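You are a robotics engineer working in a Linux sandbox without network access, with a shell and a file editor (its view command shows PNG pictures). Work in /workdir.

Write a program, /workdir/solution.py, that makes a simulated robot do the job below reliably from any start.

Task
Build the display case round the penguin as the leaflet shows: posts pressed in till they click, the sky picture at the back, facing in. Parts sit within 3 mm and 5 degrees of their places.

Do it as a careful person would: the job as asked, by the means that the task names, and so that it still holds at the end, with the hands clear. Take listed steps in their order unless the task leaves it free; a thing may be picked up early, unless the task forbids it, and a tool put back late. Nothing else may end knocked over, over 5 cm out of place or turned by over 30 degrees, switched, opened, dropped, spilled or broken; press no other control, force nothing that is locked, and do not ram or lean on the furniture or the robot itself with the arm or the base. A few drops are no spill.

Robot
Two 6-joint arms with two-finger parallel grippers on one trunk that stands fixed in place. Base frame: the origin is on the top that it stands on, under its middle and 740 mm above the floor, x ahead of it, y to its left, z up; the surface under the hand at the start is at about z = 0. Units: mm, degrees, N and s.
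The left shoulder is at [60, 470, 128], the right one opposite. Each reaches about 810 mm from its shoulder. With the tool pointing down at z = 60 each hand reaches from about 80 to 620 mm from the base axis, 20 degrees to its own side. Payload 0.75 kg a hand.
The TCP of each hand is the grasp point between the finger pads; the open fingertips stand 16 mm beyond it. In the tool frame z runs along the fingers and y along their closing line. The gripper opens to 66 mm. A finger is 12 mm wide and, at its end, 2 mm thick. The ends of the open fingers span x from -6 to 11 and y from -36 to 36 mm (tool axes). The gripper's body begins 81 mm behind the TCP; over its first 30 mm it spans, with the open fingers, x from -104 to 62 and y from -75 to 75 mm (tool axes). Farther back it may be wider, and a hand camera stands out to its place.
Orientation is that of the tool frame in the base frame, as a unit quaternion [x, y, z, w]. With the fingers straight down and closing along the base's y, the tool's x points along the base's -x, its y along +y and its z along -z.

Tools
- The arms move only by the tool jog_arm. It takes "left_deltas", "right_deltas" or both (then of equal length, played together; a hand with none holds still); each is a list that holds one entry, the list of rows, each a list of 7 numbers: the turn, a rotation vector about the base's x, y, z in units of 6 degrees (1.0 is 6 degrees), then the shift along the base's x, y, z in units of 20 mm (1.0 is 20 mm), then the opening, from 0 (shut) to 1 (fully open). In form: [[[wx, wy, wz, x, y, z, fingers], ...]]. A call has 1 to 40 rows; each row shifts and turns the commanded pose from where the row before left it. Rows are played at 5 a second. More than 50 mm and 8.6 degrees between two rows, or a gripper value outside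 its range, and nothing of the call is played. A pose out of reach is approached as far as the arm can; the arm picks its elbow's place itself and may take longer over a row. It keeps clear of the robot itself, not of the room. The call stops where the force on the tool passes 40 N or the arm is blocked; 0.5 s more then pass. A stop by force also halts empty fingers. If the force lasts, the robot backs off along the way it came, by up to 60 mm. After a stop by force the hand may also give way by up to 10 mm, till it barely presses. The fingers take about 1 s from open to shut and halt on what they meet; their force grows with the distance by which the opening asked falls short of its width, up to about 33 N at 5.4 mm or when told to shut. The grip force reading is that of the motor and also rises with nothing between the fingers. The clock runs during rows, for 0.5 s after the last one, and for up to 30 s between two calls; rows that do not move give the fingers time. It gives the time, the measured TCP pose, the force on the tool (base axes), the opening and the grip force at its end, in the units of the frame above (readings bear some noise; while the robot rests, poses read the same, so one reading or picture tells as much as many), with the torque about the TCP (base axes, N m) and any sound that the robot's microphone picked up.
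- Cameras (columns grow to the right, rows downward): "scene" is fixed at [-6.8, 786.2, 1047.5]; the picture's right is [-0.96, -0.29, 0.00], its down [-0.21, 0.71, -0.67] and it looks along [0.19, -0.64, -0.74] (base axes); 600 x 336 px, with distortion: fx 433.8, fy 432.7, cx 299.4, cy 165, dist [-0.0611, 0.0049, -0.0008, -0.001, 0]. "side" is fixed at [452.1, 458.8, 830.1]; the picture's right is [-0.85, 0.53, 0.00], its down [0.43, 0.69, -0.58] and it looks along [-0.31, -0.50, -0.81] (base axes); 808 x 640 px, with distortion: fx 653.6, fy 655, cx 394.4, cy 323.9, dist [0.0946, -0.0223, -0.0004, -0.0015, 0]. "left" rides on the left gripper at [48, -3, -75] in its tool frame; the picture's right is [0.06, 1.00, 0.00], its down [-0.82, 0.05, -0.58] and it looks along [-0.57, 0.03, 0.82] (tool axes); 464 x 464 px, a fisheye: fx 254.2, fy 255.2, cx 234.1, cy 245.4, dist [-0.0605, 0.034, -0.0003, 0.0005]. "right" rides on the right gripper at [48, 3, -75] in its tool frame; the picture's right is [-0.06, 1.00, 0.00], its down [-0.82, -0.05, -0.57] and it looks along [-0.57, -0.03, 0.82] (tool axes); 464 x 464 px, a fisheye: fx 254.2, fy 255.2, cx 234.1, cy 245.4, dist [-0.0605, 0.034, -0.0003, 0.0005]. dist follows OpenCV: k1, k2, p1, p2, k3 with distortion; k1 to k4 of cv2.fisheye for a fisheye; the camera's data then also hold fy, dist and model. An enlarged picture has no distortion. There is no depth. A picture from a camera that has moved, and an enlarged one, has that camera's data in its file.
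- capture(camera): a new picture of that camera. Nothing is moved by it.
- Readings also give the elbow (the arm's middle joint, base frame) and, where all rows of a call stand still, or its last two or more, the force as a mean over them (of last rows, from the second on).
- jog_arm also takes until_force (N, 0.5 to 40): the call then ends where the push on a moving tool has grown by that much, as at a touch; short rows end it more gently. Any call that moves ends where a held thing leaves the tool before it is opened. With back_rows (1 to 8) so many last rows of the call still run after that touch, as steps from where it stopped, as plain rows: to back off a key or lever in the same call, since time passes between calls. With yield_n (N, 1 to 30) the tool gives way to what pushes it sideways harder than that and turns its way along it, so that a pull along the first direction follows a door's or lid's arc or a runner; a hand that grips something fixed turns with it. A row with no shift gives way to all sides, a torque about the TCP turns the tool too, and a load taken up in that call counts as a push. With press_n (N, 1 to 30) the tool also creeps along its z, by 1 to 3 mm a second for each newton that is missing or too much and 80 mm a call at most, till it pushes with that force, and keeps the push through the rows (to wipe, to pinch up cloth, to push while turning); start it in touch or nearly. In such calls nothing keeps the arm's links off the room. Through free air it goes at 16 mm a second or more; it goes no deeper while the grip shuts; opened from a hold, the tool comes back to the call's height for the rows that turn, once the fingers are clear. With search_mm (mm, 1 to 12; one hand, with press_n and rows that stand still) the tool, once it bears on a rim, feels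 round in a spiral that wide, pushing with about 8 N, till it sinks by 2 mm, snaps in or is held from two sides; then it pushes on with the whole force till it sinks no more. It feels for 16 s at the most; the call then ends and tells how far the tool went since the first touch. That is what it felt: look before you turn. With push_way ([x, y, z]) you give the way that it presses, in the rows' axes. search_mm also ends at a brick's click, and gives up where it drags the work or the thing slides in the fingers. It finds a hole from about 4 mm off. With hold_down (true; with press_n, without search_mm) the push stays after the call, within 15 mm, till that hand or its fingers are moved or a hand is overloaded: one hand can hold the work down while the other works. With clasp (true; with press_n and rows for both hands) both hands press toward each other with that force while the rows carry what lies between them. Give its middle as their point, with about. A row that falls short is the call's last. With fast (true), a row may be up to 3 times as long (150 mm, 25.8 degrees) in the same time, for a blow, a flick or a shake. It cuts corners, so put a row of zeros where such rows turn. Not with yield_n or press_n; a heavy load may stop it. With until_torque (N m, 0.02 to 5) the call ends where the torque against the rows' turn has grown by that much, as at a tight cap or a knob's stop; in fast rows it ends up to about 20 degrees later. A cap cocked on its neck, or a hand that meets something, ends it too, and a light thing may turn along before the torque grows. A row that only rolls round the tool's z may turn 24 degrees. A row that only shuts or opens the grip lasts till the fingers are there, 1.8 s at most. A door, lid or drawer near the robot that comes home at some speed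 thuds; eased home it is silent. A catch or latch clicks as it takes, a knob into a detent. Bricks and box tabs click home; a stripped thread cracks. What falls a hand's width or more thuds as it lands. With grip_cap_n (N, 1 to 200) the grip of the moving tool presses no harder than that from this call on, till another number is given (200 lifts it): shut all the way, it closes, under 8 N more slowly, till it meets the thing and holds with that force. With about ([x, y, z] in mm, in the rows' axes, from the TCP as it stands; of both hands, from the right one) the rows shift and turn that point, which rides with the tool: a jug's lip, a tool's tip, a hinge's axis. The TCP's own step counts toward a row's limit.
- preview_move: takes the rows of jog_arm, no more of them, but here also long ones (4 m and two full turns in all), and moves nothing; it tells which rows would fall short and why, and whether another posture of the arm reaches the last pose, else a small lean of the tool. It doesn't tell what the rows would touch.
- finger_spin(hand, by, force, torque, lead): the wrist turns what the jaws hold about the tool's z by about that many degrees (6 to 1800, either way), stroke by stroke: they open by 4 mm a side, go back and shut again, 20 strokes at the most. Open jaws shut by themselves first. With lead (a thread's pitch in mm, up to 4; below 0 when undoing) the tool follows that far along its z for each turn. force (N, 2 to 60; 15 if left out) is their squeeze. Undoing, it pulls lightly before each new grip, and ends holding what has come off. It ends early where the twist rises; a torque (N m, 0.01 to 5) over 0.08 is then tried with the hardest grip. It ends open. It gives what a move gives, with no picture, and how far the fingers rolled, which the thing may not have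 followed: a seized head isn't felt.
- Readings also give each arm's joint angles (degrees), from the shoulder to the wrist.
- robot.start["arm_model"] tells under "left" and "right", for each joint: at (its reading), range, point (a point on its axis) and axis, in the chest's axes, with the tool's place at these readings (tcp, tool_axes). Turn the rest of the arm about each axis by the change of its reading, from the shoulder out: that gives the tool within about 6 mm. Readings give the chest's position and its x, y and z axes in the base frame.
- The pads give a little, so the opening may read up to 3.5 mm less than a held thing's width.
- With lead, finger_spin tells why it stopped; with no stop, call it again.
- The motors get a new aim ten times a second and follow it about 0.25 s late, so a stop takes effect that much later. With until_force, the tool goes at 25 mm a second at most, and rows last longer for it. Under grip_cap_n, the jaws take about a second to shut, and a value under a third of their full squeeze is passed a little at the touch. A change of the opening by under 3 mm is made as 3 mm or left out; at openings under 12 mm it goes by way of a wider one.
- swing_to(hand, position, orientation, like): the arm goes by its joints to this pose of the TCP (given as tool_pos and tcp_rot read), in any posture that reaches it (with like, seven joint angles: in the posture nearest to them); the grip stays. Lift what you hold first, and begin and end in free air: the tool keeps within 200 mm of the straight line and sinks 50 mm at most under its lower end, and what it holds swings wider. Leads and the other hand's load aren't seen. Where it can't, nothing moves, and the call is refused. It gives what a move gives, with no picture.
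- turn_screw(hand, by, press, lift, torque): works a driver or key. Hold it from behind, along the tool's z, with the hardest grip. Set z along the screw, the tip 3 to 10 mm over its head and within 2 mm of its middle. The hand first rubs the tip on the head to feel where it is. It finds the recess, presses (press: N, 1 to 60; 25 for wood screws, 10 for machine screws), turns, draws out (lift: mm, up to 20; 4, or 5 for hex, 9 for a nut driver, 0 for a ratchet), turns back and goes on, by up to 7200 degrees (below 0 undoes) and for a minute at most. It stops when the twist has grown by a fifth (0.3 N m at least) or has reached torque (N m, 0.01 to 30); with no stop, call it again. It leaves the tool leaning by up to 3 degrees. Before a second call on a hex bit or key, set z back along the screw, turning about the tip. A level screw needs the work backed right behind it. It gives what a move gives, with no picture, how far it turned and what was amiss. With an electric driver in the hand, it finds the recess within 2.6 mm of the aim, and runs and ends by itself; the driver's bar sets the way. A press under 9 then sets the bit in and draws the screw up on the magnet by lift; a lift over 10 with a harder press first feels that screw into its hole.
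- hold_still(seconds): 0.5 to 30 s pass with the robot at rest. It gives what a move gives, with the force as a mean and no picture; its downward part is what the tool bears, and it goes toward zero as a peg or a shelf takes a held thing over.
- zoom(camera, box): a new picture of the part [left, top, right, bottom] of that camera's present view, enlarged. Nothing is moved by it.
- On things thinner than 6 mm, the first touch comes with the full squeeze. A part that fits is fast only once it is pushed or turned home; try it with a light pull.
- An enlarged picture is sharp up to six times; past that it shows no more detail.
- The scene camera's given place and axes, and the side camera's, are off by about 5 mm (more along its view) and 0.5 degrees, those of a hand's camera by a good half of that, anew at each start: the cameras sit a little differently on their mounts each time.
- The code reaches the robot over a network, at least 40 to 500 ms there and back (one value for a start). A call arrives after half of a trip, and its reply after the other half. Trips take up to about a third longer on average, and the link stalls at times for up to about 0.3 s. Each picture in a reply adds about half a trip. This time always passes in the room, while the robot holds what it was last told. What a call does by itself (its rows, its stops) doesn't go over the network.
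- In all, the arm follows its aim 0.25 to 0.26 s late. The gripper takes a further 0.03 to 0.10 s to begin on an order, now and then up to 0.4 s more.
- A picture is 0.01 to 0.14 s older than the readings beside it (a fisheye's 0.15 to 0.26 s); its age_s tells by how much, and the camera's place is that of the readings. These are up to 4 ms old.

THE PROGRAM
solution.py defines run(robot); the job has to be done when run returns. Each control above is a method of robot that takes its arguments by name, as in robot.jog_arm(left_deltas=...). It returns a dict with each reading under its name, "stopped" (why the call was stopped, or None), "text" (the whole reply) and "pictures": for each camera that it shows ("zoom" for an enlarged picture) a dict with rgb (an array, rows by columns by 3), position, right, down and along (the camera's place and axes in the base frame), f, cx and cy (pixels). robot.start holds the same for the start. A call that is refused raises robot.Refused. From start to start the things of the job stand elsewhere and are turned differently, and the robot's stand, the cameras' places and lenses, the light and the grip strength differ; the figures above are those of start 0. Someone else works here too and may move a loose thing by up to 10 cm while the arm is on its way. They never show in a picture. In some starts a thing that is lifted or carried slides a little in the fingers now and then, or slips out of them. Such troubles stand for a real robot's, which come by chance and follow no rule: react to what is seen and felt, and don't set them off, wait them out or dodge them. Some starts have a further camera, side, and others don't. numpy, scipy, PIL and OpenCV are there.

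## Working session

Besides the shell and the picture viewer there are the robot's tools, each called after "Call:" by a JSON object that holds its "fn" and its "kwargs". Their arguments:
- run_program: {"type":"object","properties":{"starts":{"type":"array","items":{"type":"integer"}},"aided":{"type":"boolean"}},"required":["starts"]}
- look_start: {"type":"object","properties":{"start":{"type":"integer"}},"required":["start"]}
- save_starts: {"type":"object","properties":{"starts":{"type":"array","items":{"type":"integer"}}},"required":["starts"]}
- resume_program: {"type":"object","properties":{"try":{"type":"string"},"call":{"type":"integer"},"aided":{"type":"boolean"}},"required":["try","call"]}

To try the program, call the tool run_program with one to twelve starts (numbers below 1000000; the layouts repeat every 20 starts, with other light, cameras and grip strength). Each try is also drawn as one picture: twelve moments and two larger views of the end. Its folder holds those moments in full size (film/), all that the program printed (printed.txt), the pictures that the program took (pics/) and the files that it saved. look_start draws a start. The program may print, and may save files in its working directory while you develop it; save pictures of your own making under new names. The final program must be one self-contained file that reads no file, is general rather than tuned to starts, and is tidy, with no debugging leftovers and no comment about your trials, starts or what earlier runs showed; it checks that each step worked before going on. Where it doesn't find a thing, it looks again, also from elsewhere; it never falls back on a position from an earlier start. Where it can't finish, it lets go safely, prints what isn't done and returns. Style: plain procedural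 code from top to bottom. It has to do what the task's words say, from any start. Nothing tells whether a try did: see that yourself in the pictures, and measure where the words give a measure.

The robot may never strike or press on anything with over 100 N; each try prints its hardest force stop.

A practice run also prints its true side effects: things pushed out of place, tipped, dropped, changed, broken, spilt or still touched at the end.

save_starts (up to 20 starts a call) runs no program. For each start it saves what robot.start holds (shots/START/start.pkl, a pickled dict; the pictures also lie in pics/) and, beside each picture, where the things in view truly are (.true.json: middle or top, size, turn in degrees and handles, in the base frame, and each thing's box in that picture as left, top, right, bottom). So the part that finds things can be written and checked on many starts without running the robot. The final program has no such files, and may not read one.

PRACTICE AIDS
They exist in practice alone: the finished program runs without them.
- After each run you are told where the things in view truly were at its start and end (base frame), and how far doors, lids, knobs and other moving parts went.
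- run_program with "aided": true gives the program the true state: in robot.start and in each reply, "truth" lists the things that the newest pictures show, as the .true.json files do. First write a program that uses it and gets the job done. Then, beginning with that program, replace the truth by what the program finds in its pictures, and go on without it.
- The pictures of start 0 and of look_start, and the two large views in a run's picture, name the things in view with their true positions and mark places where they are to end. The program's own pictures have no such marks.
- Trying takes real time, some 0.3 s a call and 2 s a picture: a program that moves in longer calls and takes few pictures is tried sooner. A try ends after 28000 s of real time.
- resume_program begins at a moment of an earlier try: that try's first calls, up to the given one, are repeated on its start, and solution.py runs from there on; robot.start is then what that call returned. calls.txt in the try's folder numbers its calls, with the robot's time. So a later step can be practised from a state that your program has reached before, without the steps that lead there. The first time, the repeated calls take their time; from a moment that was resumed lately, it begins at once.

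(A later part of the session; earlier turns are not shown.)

```bash
cd /workdir/src; wc -l *.py; cat a_base.py
```

```text
  411 a_base.py
  228 b_arm.py
  100 c_posts.py
  178 d_panes.py
   94 e_lid.py
   74 x1.py
   74 x2.py
   14 x3.py
   22 x4.py
   12 x5.py
   28 x6.py
   77 z_debug.py
 1312 total
from types import SimpleNamespace

import cv2
import numpy as np
from scipy.ndimage import gaussian_filter1d
from scipy.spatial.transform import Rotation

# The kit, in mm, in the work board's frame: origin on the table under the plinth's middle,
# x toward the case's back, z up. A box is (x0, y0, z0, x1, y1, z1).
BOARD = (-130, -340, 0, 170, 340, 9)
PLINTH = (-66, -66, 9, 66, 66, 31)
PENGUIN = (-28, -32, 31, 26, 32, 98)
POST_RACK = (60, 103, 9, 100, 312, 25)
RACKED_POSTS = [(80, y) for y in (290, 235, 180, 125)]
RACKED_PANES = [(x, -215) for x in (95, 35, -25, -85)]
RAILS = [(x - 12, y - 45, 9, x + 12, y + 45, 31) for x, y in RACKED_PANES]
CROSS_BARS = [(-85, y - 6, 9, 95, y + 6, 13) for y in (-249, -181)]
SOCKETS = [(52, -52), (-52, -52), (-52, 52), (52, 52)]
SET_POSTS = [(x - 8, y - 8, 31, x + 8, y + 8, 141) for x, y in SOCKETS]
TINT = (120, 142, 132)


class Trouble(Exception):
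    """A step did not work."""


# ---------------------------------------------------------------- frames

def frame(at=(0, 0, 0), turn=(0, 0, 0)):
    """A 4 x 4 pose from a place and a rotation vector in radians."""
    pose = np.eye(4)
    pose[:3, :3] = cv2.Rodrigues(np.array(turn, float))[0]
    pose[:3, 3] = at
    return pose


def shift(x=0, y=0, z=0):
    return frame((x, y, z))


def spin(x=0, y=0, z=0):
    return frame(turn=np.radians([x, y, z]))


def inverse(pose):
    back = np.eye(4)
    back[:3, :3] = pose[:3, :3].T
    back[:3, 3] = -pose[:3, :3].T @ pose[:3, 3]
    return back


def apply(pose, points):
    return np.asarray(points, float) @ pose[:3, :3].T + pose[:3, 3]


def gap(goal, pose):
    """The turn (radians) and the shift that take pose to goal."""
    turn = Rotation.from_matrix(goal[:3, :3] @ pose[:3, :3].T).as_rotvec()
    return np.r_[turn, goal[:3, 3] - pose[:3, 3]]


def aim(at, heading, tilt):
    """A tool pose whose fingers lean by tilt from straight down toward the heading."""
    return shift(*at) @ spin(z=heading) @ spin(y=180 - tilt)


def yaw_of(pose):
    return np.degrees(np.arctan2(pose[1, 0], pose[0, 0]))


def lean_of(pose):
    return np.degrees(np.arccos(min(1, pose[2, 2])))


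# ---------------------------------------------------------------- pictures

def project(view, points):
    """Pixels of points given in the camera's axes."""
    if view.dist is None:
        scale = 1 / np.maximum(points[..., 2], 1e-3)
    else:
        radius = np.hypot(points[..., 0], points[..., 1]) + 1e-9
        angle = np.arctan2(radius, points[..., 2])
        scale = angle * np.polyval([*view.dist[::-1], 1], angle ** 2) / radius
    return points[..., :2] * scale[..., None] * view.focal + view.centre


def pixels_of(view, points):
    return project(view, apply(inverse(view.pose), points))


def make_view(picture):
    pose = shift(*picture["position"])
    axes = np.c_[picture["right"], picture["down"], picture["along"]]
    pose[:3, :3] = Rotation.from_matrix(axes).as_matrix()
    return SimpleNamespace(
        image=np.asarray(picture["rgb"], np.float32), pose=pose, given=pose,
        focal=np.array([picture["f"], picture.get("fy", picture["f"])]),
        centre=np.array([picture["cx"], picture["cy"]]) - 0.5,
        dist=picture["dist"] if picture.get("model") == "fisheye" else None)


def sample(image, pixels):
    rows = pixels.reshape(len(pixels), -1, 2).astype(np.float32)
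    parts = [cv2.remap(image, rows[i:i + 30000], None, cv2.INTER_LINEAR)
             for i in range(0, len(rows), 30000)]
    return np.concatenate(parts).reshape(pixels.shape[:-1] + image.shape[2:])


def blueness(rgb):
    return (rgb[..., 2] - rgb[..., 0]) / (rgb[..., 2] + rgb[..., 0] + 10)


# ---------------------------------------------------------------- fitting edge models
# A model is a list of (kind, edges). Each edge piece is three vectors: its middle, half of its
# length, and the way across it from the thing to its surroundings.

def edge(start, end, outward, step):
    start, end = np.array(start, float), np.array(end, float)
    count = max(1, round(np.linalg.norm(end - start) / step))
    middles = start + (np.arange(count)[:, None] + 0.5) / count * (end - start)
    return np.stack(np.broadcast_arrays(middles, (end - start) * 0.4 / count, np.array(outward, float)), 1)


def rim(x0, y0, x1, y1, z, step):
    return np.concatenate([edge((x0, y0, z), (x1, y0, z), (0, -1, 0), step),
                           edge((x0, y1, z), (x1, y1, z), (0, 1, 0), step),
                           edge((x0, y0, z), (x0, y1, z), (-1, 0, 0), step),
                           edge((x1, y0, z), (x1, y1, z), (1, 0, 0), step)])


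def outline(box, eye, step, radius=0.0):
    """The edges that bound a box with rounded edges as seen from eye."""
    corners = np.array(box, float).reshape(2, 3)
    pieces = [np.zeros((0, 3, 3))]
    for along in range(3):
        i, j = (along + 1) % 3, (along + 2) % 3
        for side_i, side_j in ((-1, -1), (-1, 1), (1, -1), (1, 1)):
            start = corners[0].copy()
            start[i], start[j] = corners[int(side_i > 0), i], corners[int(side_j > 0), j]
            sight = eye - start
            if (sight[i] * side_i > 0) == (sight[j] * side_j > 0):
                continue
            outward = np.zeros(3)
            outward[i], outward[j] = side_i * abs(sight[j]), side_j * abs(sight[i])
            outward /= np.linalg.norm(outward)
            start[[i, j]] -= radius * np.array([side_i, side_j])
            start += radius * outward
            end = start.copy()
            end[along] = corners[1, along]
            pieces.append(edge(start, end, outward, step))
    return np.concatenate(pieces)


def hidden(points, eye, boxes, margin=0.0):
    """Which points have one of the boxes between them and the eye."""
    boxes = np.array(boxes, float)
    sight = eye - points
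    sight = np.where(np.abs(sight) < 1e-6, 1e-6, sight)
    low = (boxes[:, None, :3] - margin - points) / sight
    high = (boxes[:, None, 3:] + margin - points) / sight
    enter, leave = np.minimum(low, high).max(2), np.maximum(low, high).min(2)
    return ((leave > np.maximum(enter, 0)) & (enter < 1)).any(0)


def match(view, pose, kind, edges, reach):
    """Looks across each edge piece for its like in the picture, up to reach mm away.

    Gives the pieces' places, how their pixels move with them, the offsets found in pixels
    (nan for none), the pixels per mm and which pieces could have been seen.
    """
    to_camera = inverse(view.pose) @ pose
    points = apply(to_camera, edges[:, 0])
    pixels = project(view, points)
    inside = ((points[:, 2] > 0.3 * np.linalg.norm(points, axis=1)) & (pixels > 3).all(1)
              & (pixels < np.array(view.image.shape[1::-1]) - 4).all(1))
    if not inside.any():
        return None
    edges, points, pixels = edges[inside], points[inside], pixels[inside]
    slope = np.stack([project(view, points + 0.01 * axis) - pixels for axis in to_camera[:3, :3].T], 2) * 100
    along = np.einsum("nij,nj->ni", slope, edges[:, 1])
    across = along[:, ::-1] * [-1, 1] / (np.linalg.norm(along, axis=1)[:, None] + 1e-9)
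    scale = np.einsum("ni,nij,nj->n", across, slope, edges[:, 2])
    across, scale = across * np.sign(scale)[:, None], np.abs(scale)
    pitch = scale * reach / 12 if kind == "grid" else np.maximum(scale * reach / 12, 0.25)
    steps = np.arange(-16.0, 17)
    probes = (pixels[:, None, None] + (pitch[:, None] * steps)[:, :, None, None] * across[:, None, None]
              + np.linspace(-1, 1, 7)[:, None] * along[:, None, None])
    profile = sample(view.image, probes).mean(2)
    level = profile.mean((1, 2))[:, None] + 10
    lit = cv2.erode(profile.max(2), np.ones((1, 9))) > (40 if kind in ("grid", "on blue") else -1)
    seen = lit[:, 16]
    if kind == "grid":
        seen = seen & (blueness(profile)[:, 6:-6].min(1) > 0.03) & (scale > 0.55)
        bend = gaussian_filter1d(profile[..., :2].mean(2), 2.2, axis=1, order=2, mode="nearest")
        strength, need = -12 * bend / level * seen[:, None], 0.008
    else:
        rise = 5 * gaussian_filter1d(profile, 2, axis=1, order=1, mode="nearest") / level[..., None]
        untinted = gaussian_filter1d(profile, 2, axis=1, mode="nearest") - TINT
        untinted /= np.linalg.norm(untinted, axis=2, keepdims=True) + 1
        strength, need = {"on blue": (rise[..., 2] - rise[..., 0], 0.06),
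                          "tinted": ((rise * untinted).sum(2), 4 / level),
                          "walnut": (rise[..., 2], 0.1),
                          "dark": (rise.mean(2), 0.06),
                          "light": (-rise.mean(2), 0.04),
                          "any": (np.linalg.norm(rise, axis=2), 5 / level)}[kind]
    before, here, after = strength[:, :-2], strength[:, 1:-1], strength[:, 2:]
    peak = (here > before) & (here >= after) & (here > need) & lit[:, 1:-1]
    best = np.where(peak, here * np.exp(-0.5 * (steps[1:-1] / 9) ** 2), 0).argmax(1)
    before, here, after = (part[np.arange(len(best)), best] for part in (before, here, after))
    offset = (steps[best + 1] + 0.5 * (before - after) / (before - 2 * here + after - 1e-12)) * pitch
    offset[~peak.any(1)] = np.nan
    response = np.einsum("ni,nij->nj", across, slope) @ pose[:3, :3].T
    return apply(pose, edges[:, 0]), response, offset, scale, seen, np.c_[pixels, across]


def fit(pose, views, model, pivot, spread, reaches, prior=None):
    """Moves a model from pose till its edges lie on those in the views.

    spread tells how far it may be from the prior: three turns about the pivot in degrees and
    three shifts in mm. The result tells for edges and grid lines how many were found in place
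    and what share that is, and how sure the pose is.
    """
    prior = pose if prior is None else prior
    units = np.repeat([np.degrees(1), 1], 3)
    firmness = np.diag((units / spread) ** 2)
    for reach in reaches:
        found = [(kind, match(view, pose, kind, edges, min(reach, 4.5) if kind == "grid" else reach), view)
                 for view in views for kind, edges in model(apply(inverse(pose), view.pose[:3, 3]), reach)]
        found = [entry for entry in found if entry[1] is not None]
        if not found:
            return SimpleNamespace(pose=pose, edges=0, edge_share=0, lines=0, line_share=0, doubt=np.array(spread), found=[])
        points, response, offset, scale, seen = (np.concatenate([entry[1][k] for entry in found]) for k in range(5))
        grid = np.concatenate([np.full(len(entry[1][0]), entry[0] == "grid") for entry in found])
        hit = ~np.isnan(offset)
        jacobian = np.c_[np.cross(points - pivot, response), response][hit]
        noise = np.hypot(np.where(grid, 0.2, 0.45), np.where(grid, 0.12, 0.15) * scale)[hit]
        moved = gap(pose @ inverse(prior) @ shift(*pivot), shift(*pivot))
        step = np.zeros(6)
        for slack in (0.5, 0.3, 0.18, 0.1, 0.06, 0.06):
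            width = np.hypot(noise, slack * reach * scale[hit])
            weight = (1 + ((offset[hit] - jacobian @ step) / width / 2) ** 2) ** -2 / width ** 2
            normal = jacobian.T @ (jacobian * weight[:, None]) + firmness
            step = np.linalg.solve(normal, jacobian.T @ (weight * offset[hit]) - firmness @ moved)
        pose = frame(pivot + step[3:], step[:3]) @ shift(*-np.asarray(pivot)) @ pose
    good = hit.copy()
    good[hit] = np.abs(offset[hit] - jacobian @ step) < 2.5 * noise
    return SimpleNamespace(
        pose=pose, doubt=np.sqrt(np.diag(np.linalg.inv(normal))) * units, found=found,
        edges=(good & ~grid).sum(), edge_share=(good & ~grid).sum() / max(1, (seen & ~grid).sum()),
        lines=(good & grid).sum(), line_share=(good & grid).sum() / max(1, (seen & grid).sum()))


def change_of(view, before):
    """How much each pixel differs, from 0 to 1, between two pictures taken from one place.
    Colour counts for more than brightness, which exposure and shadows change."""
    ratio = np.log((cv2.GaussianBlur(view.image, (0, 0), 0.8) + 20) / (cv2.GaussianBlur(before.image, (0, 0), 0.8) + 20))
    ratio -= np.median(ratio[before.image.mean(2) > 70], axis=0)
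    brightness = ratio.mean(2, keepdims=True)
    return np.tanh(np.linalg.norm(ratio - 0.85 * brightness, axis=2) ** 2 / 0.06 ** 2)


def find_slid(pose, tool, model, view, earlier):
    """Where a held part has slid and swung to in the fingers, by what is new since the earlier views."""
    change = np.min([change_of(view, before) for before in earlier], axis=0)
    edges = model(apply(inverse(pose), view.pose[:3, 3]), 0)[0][1]
    points = np.concatenate([edges[:, 0] + way * edges[:, 2] for way in (-3, -1.2, 1.2, 3)])
    weights = np.repeat([1, 1, -1, -1], len(edges)) / len(edges) / 2
    ahead = np.cross(tool[:3, 1], (0, 0, 1))
    shifts = np.array([along * ahead + (0, 0, up) for along in range(-8, 9) for up in range(-26, 7)])
    guesses = []
    for swing in np.arange(-14, 14.1, 1):
        swung = tool @ spin(y=swing) @ inverse(tool) @ pose
        scores = sample(change, pixels_of(view, apply(swung, points) + shifts[:, None])) @ weights
        scores -= 0.002 * (np.linalg.norm(shifts, axis=1) + abs(swing))
        guesses.append((scores.max(), shift(*shifts[scores.argmax()]) @ swung))
    return max(guesses, key=lambda guess: guess[0])[1]


def square_guesses(view, height, count):
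    """The likeliest poses of a walnut square, 132 mm wide, whose top is at this height."""
    steps = np.arange(-450.0, 451, 3)
    grid = np.stack(np.meshgrid(steps, steps, [0], indexing="ij"), -1)[:, :, 0]
    image = cv2.GaussianBlur(view.image, (0, 0), 0.8)
    guesses = []
    for yaw in range(-44, 45, 4):
        plane = shift(*view.pose[:2, 3], height) @ spin(z=yaw)
        red, green, blue = np.moveaxis(sample(image, pixels_of(view, apply(plane, grid))), 2, 0)
        brown = np.clip((red - green) / (red + green + 20) / 0.06, 0, 1)
        scores = 2 * cv2.blur(brown, (40, 40))
        for axis, line in ((0, (42, 1)), (1, (1, 42))):
            for side in (1, -1):
                rise = np.tanh(3 * np.log((np.roll(blue, -2 * side, axis) + 20) / (blue + 20))) * brown
                scores += np.roll(cv2.blur(rise, line), -21 * side, axis)
        for _ in range(count):
            best = np.unravel_index(scores.argmax(), scores.shape)
            guesses.append((scores[best], plane @ shift(*grid[best])))
            scores[np.linalg.norm(grid - grid[best], axis=2) < 60] = 0
    chosen = []
    for _, pose in sorted(guesses, key=lambda guess: -guess[0]):
        if all(np.linalg.norm(gap(pose, other)[3:]) > 30 for other in chosen):
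            chosen.append(pose)
    return chosen[:count]


# ---------------------------------------------------------------- the board and the fingers

GRID = np.concatenate([edge((x, -330, 9), (x, 330, 9), (1, 0, 0), 10) for x in range(-120, 161, 10)]
                      + [edge((-120, y, 9), (160, y, 9), (0, 1, 0), 10) for y in range(-330, 331, 10)])
GRID[:, 1] *= 0.75


def plinth_edges(eye):
    """The plinth's outline in the case's frame."""
    edges = outline(PLINTH, eye, 8, 0.6)
    return edges[~hidden(edges[:, 0] + 1.5 * edges[:, 2], eye, [PLINTH, PENGUIN])]


def board_model(case):
    """The board's rim, racks and grid lines, with the plinth standing at case."""
    wood = [POST_RACK, *RAILS]

    def model(eye, reach):
        case_eye = apply(inverse(case), eye)

        def in_sight(edges, offset, margin):
            points = edges[:, 0] + offset * edges[:, 2]
            return edges[~(hidden(points, eye, wood + CROSS_BARS, margin)
                           | hidden(apply(inverse(case), points), case_eye, [PLINTH, PENGUIN], margin))]

        plinth = plinth_edges(case_eye) @ case[:3, :3].T
        plinth[:, 0] += case[:3, 3]
        edges = np.concatenate([rim(*BOARD[:2], *BOARD[3:], 8) * [[1], [1], [-1]]]
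                               + [outline(box, eye, 8, 0.6) for box in wood])
        return [("on blue", in_sight(edges, 1.5, 0)),
                ("grid", in_sight(GRID, 0, 2)) if reach < 5 else ("walnut", in_sight(plinth, 1.5, 0))]

    return model


def board_guesses(view, edges, span, count):
    """The likeliest poses of the board, judged by where the picture is blue and where not."""
    blue = np.clip((blueness(view.image) - 0.04) / 0.08, -1, 1) * (view.image.max(2) > 50)
    blue = cv2.GaussianBlur(blue.astype(np.float32), (0, 0), 1)
    eye = view.pose[:3, 3]
    points = np.concatenate([edges[:, 0] + way * edges[:, 2] for way in (-9, -4, 4, 9)])
    weights = np.repeat([-1, -1, 1, 1], len(edges)) / np.linalg.norm(points - eye, axis=1)
    steps = np.linspace(-span, span, 2 * round(span / 6) + 1)
    shifts = np.stack(np.meshgrid(steps, steps, [-10, 0, 10]), -1).reshape(-1, 3)
    guesses = []
    for yaw in (-8, -4, 0, 4, 8):
        turned = shift(*eye) @ spin(z=yaw) @ shift(*-eye)
        scores = np.concatenate([sample(blue, pixels_of(view, apply(turned, points) + part[:, None])) @ weights
                                 for part in np.array_split(shifts, len(shifts) // 500 + 1)])
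        for _ in range(2):
            best = shifts[scores.argmax()]
            guesses.append((scores.max(), shift(*best) @ turned))
            scores[np.linalg.norm((shifts - best)[:, :2], axis=1) < 14] = -np.inf
    return [pose for _, pose in sorted(guesses, key=lambda guess: -guess[0])[:count]]


def board_found(view, model, result):
    """Whether the grid fits, and the edges fit better than they would one square further on."""
    if result.lines < 100 or result.line_share < 0.25 or result.edges < 30 or result.edge_share < 0.4:
        return False
    eye = apply(inverse(result.pose), view.pose[:3, 3])
    parts = model(eye, 10)
    lead = 0 if np.linalg.norm((eye - view.pose[:3, 3])[:2]) < 4 else 5
    result.counts = []
    for axis in np.eye(3)[:2]:
        counts = []
        for step in (0, 10, -10):
            found = [match(view, result.pose @ shift(*axis * step), kind, edges[np.abs(edges[:, 1] @ axis) < 1], 3)
                     for kind, edges in parts]
            counts.append(sum(((np.abs(each[2]) < 0.7 + each[3]) & (each[3] > 0.4)).sum() for each in found if each))
        result.counts.append(counts)
        if counts[0] - max(counts[1:]) < lead:
            return False
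    return True


def find_board(view, case, span):
    """Where the board is in the frame that the view's pose is given in; None if it isn't seen."""
    eye, model = view.pose[:3, 3], board_model(case)
    spread, wide = (4, 4, 4, 10, 10, 10), (20, 14, 8, 5, 4, 3, 2)
    if span == 0:
        for reaches in ((7, 5, 4, 2), wide):
            result = fit(np.eye(4), [view], model, eye, spread, reaches)
            if board_found(view, model, result):
                return result
    edges = np.concatenate([edges for _, edges in model(eye, 10)])[::2]
    results = [fit(guess, [view], model, eye, spread, wide) for guess in board_guesses(view, edges, max(span, 42), 4)]
    result = max(results, key=lambda each: each.edges * each.edge_share * each.line_share)
    return result if board_found(view, model, result) else None


def finger_model(width):
    """The outline of the finger ends in the tool's frame."""
    pieces = []
    for side in (1, -1):
        mirror = np.array([1, side, 1])
        for start, end, outward in FINGER:
            pieces.append(edge((np.array(start) + [0, width / 2, 0]) * mirror,
                               (np.array(end) + [0, width / 2, 0]) * mirror, outward * mirror, 3))
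    edges = np.concatenate(pieces)
    return lambda eye, reach: [("dark", edges)]


FINGER = [((9.6, -1.6, 13.9), (11.7, 15.3, -9.5), (0.7, 0, 0.7)),
          ((-3.5, 0.25, 14), (-20.7, 5.1, -34.5), (0, -1, 0)),
          ((6, 0, 16.4), (-1, 0, 16.4), (0, -1, 0))]
```

```bash
cd /workdir/src; cat b_arm.py c_posts.py
```

```text
# ---------------------------------------------------------------- the arms
# A hand's true pose in the board's frame is its joint readings, corrected by what its camera
# last saw, run through the arm's model. Moves place the held part, or the TCP of an empty hand.

JOINTS = [0, 1, 3, 4, 5, 6]
FRICTION = np.radians([0.17, 0.75, 0.4, 0.2, 0.25, 0.18])
STIFFNESS = 1000 * np.array([100, 190, 300, 50, 100, 15])


def forward(hand, angles):
    """The tool's pose at these joint angles, and how it moves with each of them."""
    chain, axes, points = np.eye(4), [], []
    for axis, point, turn in zip(hand.axes, hand.points, angles - hand.zero):
        axes.append(chain[:3, :3] @ axis)
        points.append(apply(chain, point))
        chain = chain @ frame(point, axis * turn) @ shift(*-point)
    tool = chain @ hand.tool
    return tool, np.c_[axes, np.cross(axes, tool[:3, 3] - points)].T


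def backward(hand, pose):
    """The joint angles, near the present ones, that put the tool at this pose."""
    angles = hand.angles.copy()
    for _ in range(40):
        tool, jacobian = forward(hand, angles)
        step = np.linalg.solve(jacobian, gap(pose, tool))
        angles += step * min(1, 0.3 / (np.abs(step).max() + 1e-12))
        if np.abs(step).max() < 1e-6:
            return angles
    raise Trouble(f"a place is out of the {hand.name} hand's reach")


def read_pose(reply, name):
    pose = shift(*reply[name + "_tool_pos"])
    pose[:3, :3] = Rotation.from_quat(reply[name + "_tcp_rot"]).as_matrix()
    return pose


def take_readings(hand, reply):
    hand.angles = np.radians(reply[hand.name + "_joint angles"])[JOINTS]
    hand.angles = backward(hand, read_pose(reply, hand.name))
    hand.width = reply[hand.name + "_gripper_width"]
    hand.force = np.array(reply[hand.name + "_wrist_force"])
    hand.heard += str(reply.get("heard", ""))
    record(hand, reply)


def make_hand(robot, name, kit):
    start = robot.start
    model, chest = start["arm_model"][name], np.array(start["chest position"])
    tool = shift(*(model["tcp"] + chest))
    tool[:3, :3] = Rotation.from_matrix(np.transpose(model["tool_axes"])).as_matrix()
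    axes = np.array(model["axis"])[JOINTS]
    hand = SimpleNamespace(
        robot=robot, name=name, kit=kit, tool=tool, zero=np.radians(model["at"])[JOINTS],
        axes=axes / np.linalg.norm(axes, axis=1)[:, None], points=np.array(model["point"])[JOINTS] + chest,
        mount=inverse(read_pose(start, name)) @ make_view(start["pictures"][name]).given,
        shoulder=np.array(model["point"][1]) + chest, board=shift(300), error=np.zeros(6), sag=np.zeros(6), opening=1.0, held=np.eye(4), heard="")
    take_readings(hand, start)
    hand.command = hand.angles.copy()
    return hand


def tool_of(hand):
    return inverse(hand.board) @ forward(hand, hand.angles + hand.error)[0]


def pose_of(hand):
    return tool_of(hand) @ hand.held


def angles_for(hand, pose):
    return backward(hand, hand.board @ pose @ inverse(hand.held)) - hand.error


def stretch(hand, tool):
    """How far the wrist is from the shoulder with the tool at this pose."""
    return np.linalg.norm(apply(hand.board @ tool, (0, 0, -200)) - hand.shoulder)


def play(hand, rows):
    """Plays rows of (turn in radians, shift in mm)."""
    rows = [[*map(float, np.degrees(row[:3]) / 6), *map(float, row[3:] / 20), hand.opening] for row in rows]
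    reply = hand.robot.jog_arm(**{hand.name + "_deltas": [rows]})
    take_readings(hand, reply)
    if reply["stopped"]:
        hand.command = hand.angles + hand.sag
        raise Trouble(f"the {hand.name} hand was stopped: {reply['stopped']}")


def drive(hand, command, speed=60, rest=0):
    """Takes the motors' aim to these joint angles along a straight line."""
    way = gap(forward(hand, command)[0], forward(hand, hand.command)[0])
    span = max(np.linalg.norm(way[3:]), 250 * np.linalg.norm(way[:3]))
    count = max(2, int(np.ceil(5 * span / speed)))
    shares = np.ones(count) if count < 5 else np.r_[0.4, 0.8, np.ones(count - 3), 0.7, 0.4, 0.2]
    rows = [way * share / shares.sum() for share in shares] + [np.zeros(6)] * rest
    hand.command = command
    for first in range(0, len(rows), 40):
        play(hand, rows[first:first + 40])


def move(hand, goal, speed=150):
    """Goes through free air in one stroke, allowing for the joints' sag and friction."""
    angles = angles_for(hand, goal)
    push = np.clip(2 * (angles - hand.angles), -FRICTION, FRICTION)
    drive(hand, angles + hand.sag + push, speed, rest=1)
    lag = hand.command - hand.angles
    hand.sag = np.clip(hand.sag + np.clip(lag - hand.sag - push, -FRICTION / 2, FRICTION / 2),
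                       lag - FRICTION, lag + FRICTION)


def nudge(hand, by, turn=(0, 0, 0), point=(0, 0, 0)):
    """Shifts the motors' aim and turns it about a point of the held part.

    The shoulder has much friction, so its aim jumps most of that when it has to turn back.
    """
    aimed = inverse(hand.board) @ forward(hand, hand.command + hand.error)[0] @ hand.held
    place = apply(aimed, point)
    command = angles_for(hand, frame(place + by, turn) @ shift(*-place) @ aimed)
    wish = command[1] - hand.command[1]
    if abs(wish) > 0.001:
        slack = np.sign(wish) * (command - hand.angles - hand.sag)[1]
        command[1] += np.sign(wish) * max(0, 0.85 * FRICTION[1] - slack)
    drive(hand, command)
    if hand.force[2] < 3.5:
        lag = hand.command - hand.angles
        hand.sag = np.clip(hand.sag, lag - FRICTION, lag + FRICTION)


def miss_of(hand, goal, point=(0, 0, 0)):
    """The turn still worth making and the shift that a point of the part lacks to its goal."""
    miss = gap(goal @ shift(*point), pose_of(hand) @ shift(*point))
    return miss[:3] - np.clip(miss[:3], -0.004, 0.004), miss[3:]


def glide(hand, goal, way, stride=2.5, point=(0, 0, 0), limit=6):
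    """Creeps along a way to the goal, steering all the while; tells whether it got there.

    Joints that keep turning one way follow small corrections, while joints at rest stick.
    It gives up where the hand is borne up by more than limit newtons, or stays behind its aim.
    """
    way = np.array(way) / np.linalg.norm(way)
    ahead, load = 0, 0
    turn, miss = miss_of(hand, goal, point)
    while miss @ way > 0.6:
        before = miss @ way
        step = min(stride, max(1.2, 0.45 * before))
        aside = 0.5 * (miss - before * way)
        nudge(hand, step * way + aside * min(1, step / (np.linalg.norm(aside) + 1e-9)), 0.5 * turn, point)
        turn, miss = miss_of(hand, goal, point)
        ahead = max(0, ahead + step - (before - miss @ way))
        load = 0.3 * load + 0.7 * hand.force[2]
        trace("glide", hand, goal, point, ahead)
        if load > limit or ahead > 25:
            return False
    return True


def bear_down(hand, angles, force, point=(0, 0, 0)):
    """Aims the soft joints so that, from these angles, a point of the part pushes straight down."""
    tool, jacobian = forward(hand, angles)
    push = np.array([0, 0, -force])
    lever = tool[:3, :3] @ apply(hand.held, point)
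    drive(hand, angles + hand.sag + jacobian.T @ np.r_[np.cross(lever, push), push] / STIFFNESS)


def grip(hand, width, rows=4):
    hand.opening = width / 66
    play(hand, [np.zeros(6)] * rows)


def snapshot(hand):
    view = make_view(hand.robot.capture(camera=hand.name)["pictures"][hand.name])
    view.pose = tool_of(hand) @ hand.mount
    return view


def close_up(hand, view, points):
    """An enlarged picture of these points, taken from where view was."""
    pixels = pixels_of(view, points)
    size = np.array(view.image.shape[1::-1])
    half = min(max(np.ptp(pixels, axis=0).max() / 2 + 8, size.min() / 12), size.min() / 2 - 1)
    middle = np.clip((pixels.min(0) + pixels.max(0)) / 2, half, size - half)
    box = [int(round(side)) for side in (*(middle - half), *(middle + half))]
    enlarged = make_view(hand.robot.zoom(camera=hand.name, box=box)["pictures"]["zoom"])
    enlarged.pose = view.pose @ inverse(view.given) @ enlarged.given
    return enlarged


def look(hand, *details):
    """Takes a picture, and a close-up of each set of points, and learns from the board in them
    where the hand truly is. Gives the views."""
    views = [snapshot(hand)]
    board = find_board(views[0], hand.kit.case, 0)
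    if board is None:
        note("lost", hand, views[0])
        raise Trouble(f"the {hand.name} hand's camera does not see the board")
    if details:
        views += [close_up(hand, views[0], points) for points in details]
        board = fit(board.pose, views, board_model(hand.kit.case), views[0].pose[:3, 3], (1, 1, 1, 3, 3, 3), (2, 1.5))
    for view in views:
        view.pose = inverse(board.pose) @ view.pose
    hand.error = backward(hand, hand.board @ views[0].pose @ inverse(hand.mount)) - hand.angles
    for view in views:
        note("look", hand, view, board)
    return views


def calibrate(hand):
    """Finds how the camera sits beside the fingers and where the board lies."""
    view = snapshot(hand)
    view.pose = hand.mount
    fingers = fit(np.eye(4), [view], finger_model(hand.width), np.zeros(3), (0.3, 0.3, 0.3, 4, 4, 4),
                  (8, 8, 6, 4, 3, 2, 1.5))
    hand.mount = inverse(fingers.pose) @ hand.mount
    view.pose = tool_of(hand) @ hand.mount
    board = find_board(view, hand.kit.case, 108)
    note("calibrate", hand, view, board)
    if board is None or fingers.edge_share < 0.75:
        return False
    camera = inverse(board.pose) @ view.pose
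    x, y, _ = (hand.board @ view.pose)[:3, 3] - camera[:3, 3]
    hand.board = shift(x, y)
    hand.error = backward(hand, hand.board @ camera @ inverse(hand.mount)) - hand.angles
    return True


# ---------------------------------------------------------------- the posts

DOWN = (0, 0, -1)
POST_HOLD = aim((0, 0, 95), -90, 42) @ shift(z=-10)
POST_LEAN = spin(x=-3.5, y=-3.5)


def see_case(hand):
    """Follows the plinth, which stands loose on the board. Gives the close-up of it."""
    case = hand.kit.case
    view = look(hand, apply(case, [(x, y, z) for x in (-70, 70) for y in (-70, 70) for z in (9, 70)]))[1]
    result = fit(case, [view], lambda eye, reach: [("walnut", plinth_edges(eye))], case[:3, 3],
                 (0.01, 0.01, 5, 5, 5, 0.01), (10, 6, 4, 2.5, 1.5))
    tell("case", result, case)
    if result.edges < 25 or result.edge_share < 0.45:
        raise Trouble("the plinth is not where it was")
    hand.kit.case = result.pose
    return view


def post_model(eye, reach):
    """The lower part of a post: its outline and, if one faces the eye, a groove."""
    body = outline((-8, -8, 0, 8, 8, 124), eye, 4, 0.5)
    bearing = np.degrees(np.arctan2(eye[1], eye[0]))
    facing = 90 * round(bearing / 90)
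    groove = np.concatenate([edge((8, 2.2 * side, 16), (8, 2.2 * side, 72), (0, side, 0), 8) for side in (1, -1)])
    model = [("any", body[body[:, 0, 2] < 72])]
    return model + [("dark", groove @ spin(z=facing)[:3, :3].T)] * int(abs(bearing - facing) < 15)


def see_held_post(hand, other):
    """Finds, from both hands' cameras, how the post sits in the fingers."""
    views = [see_case(other), look(hand, apply(pose_of(hand), [(0, 0, -25), (0, 0, 75)]))[1]]
    post = pose_of(hand)
    result = fit(post, views, post_model, apply(post, (0, 0, 90)), (1.5, 0.5, 0.3, 0.7, 0.7, 1.5), (4, 3, 2, 1.2, 0.8))
    tell("post", result, post)
    hand.held = inverse(tool_of(hand)) @ result.pose


def take_post(hand, place):
    post = shift(*place, 9)
    hold = post @ POST_HOLD
    move(hand, shift(0, 30, 80) @ hold)
    look(hand)
    grip(hand, 40, 1)
    move(hand, shift(0, 20, 24) @ hold, 80)
    look(hand)
    glide(hand, hold, (0, -20, -24), 6)
    grip(hand, 14, 4)
    grip(hand, 0, 3)
    trace("taken", hand, hold, (0, 0, 0), hand.reply[hand.name + "_grasp_force"])
    hand.held = inverse(tool_of(hand)) @ post
    move(hand, shift(z=35) @ post, 40)
    move(hand, shift(z=152) @ post)


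def enter_socket(hand, socket):
    """Leads a leaning post in by the low corner of its foot; tells whether it went in."""
    glide(hand, socket @ shift(0.9, -0.9, 0.5) @ POST_LEAN, DOWN, 3)
    return glide(hand, socket @ shift(-0.2, 0.2, -7) @ POST_LEAN, DOWN, 1.6, limit=8)


def press_post(hand, socket):
    """Sets an entered post upright and presses it down; tells whether it clicked."""
    hand.heard = ""
    for _ in range(8):
        turn, miss = miss_of(hand, socket)
        if np.abs(turn).max() < 0.008:
            break
        nudge(hand, np.array([0, 0, -1.0 if miss[2] < 11 else 0]), 0.6 * turn)
        trace("right", hand, socket)
    for force in range(6, 37, 3):
        upright = shift(*-miss_of(hand, socket)[1]) @ socket
        bear_down(hand, angles_for(hand, upright), force)
        trace("press", hand, socket, (0, 0, 0), force)
        if "snap" in hand.heard or miss_of(hand, socket)[1][2] > 17:
            break
    bear_down(hand, hand.angles, 0)
    trace("eased", hand, socket)
    return "snap" in hand.heard


def set_post(hand, other, place):
    kit = hand.kit
    seat = shift(*place, 31)
    move(hand, kit.case @ shift(place[0], max(place[1], 0), 161))
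    look(hand)
    for attempt in range(4):
        move(hand, kit.case @ seat @ shift(z=45) @ POST_LEAN, 100)
        move(hand, kit.case @ seat @ shift(0.9, -0.9, 18) @ POST_LEAN, 60)
        see_held_post(hand, other)
        if enter_socket(hand, kit.case @ seat):
            break
    clicked = press_post(hand, kit.case @ seat)
    say("clicked", clicked, "attempt", attempt)
    hand.held = np.eye(4)
    grip(hand, 40, 4)
    move(hand, shift(0, 20, 90) @ pose_of(hand), 80)
```

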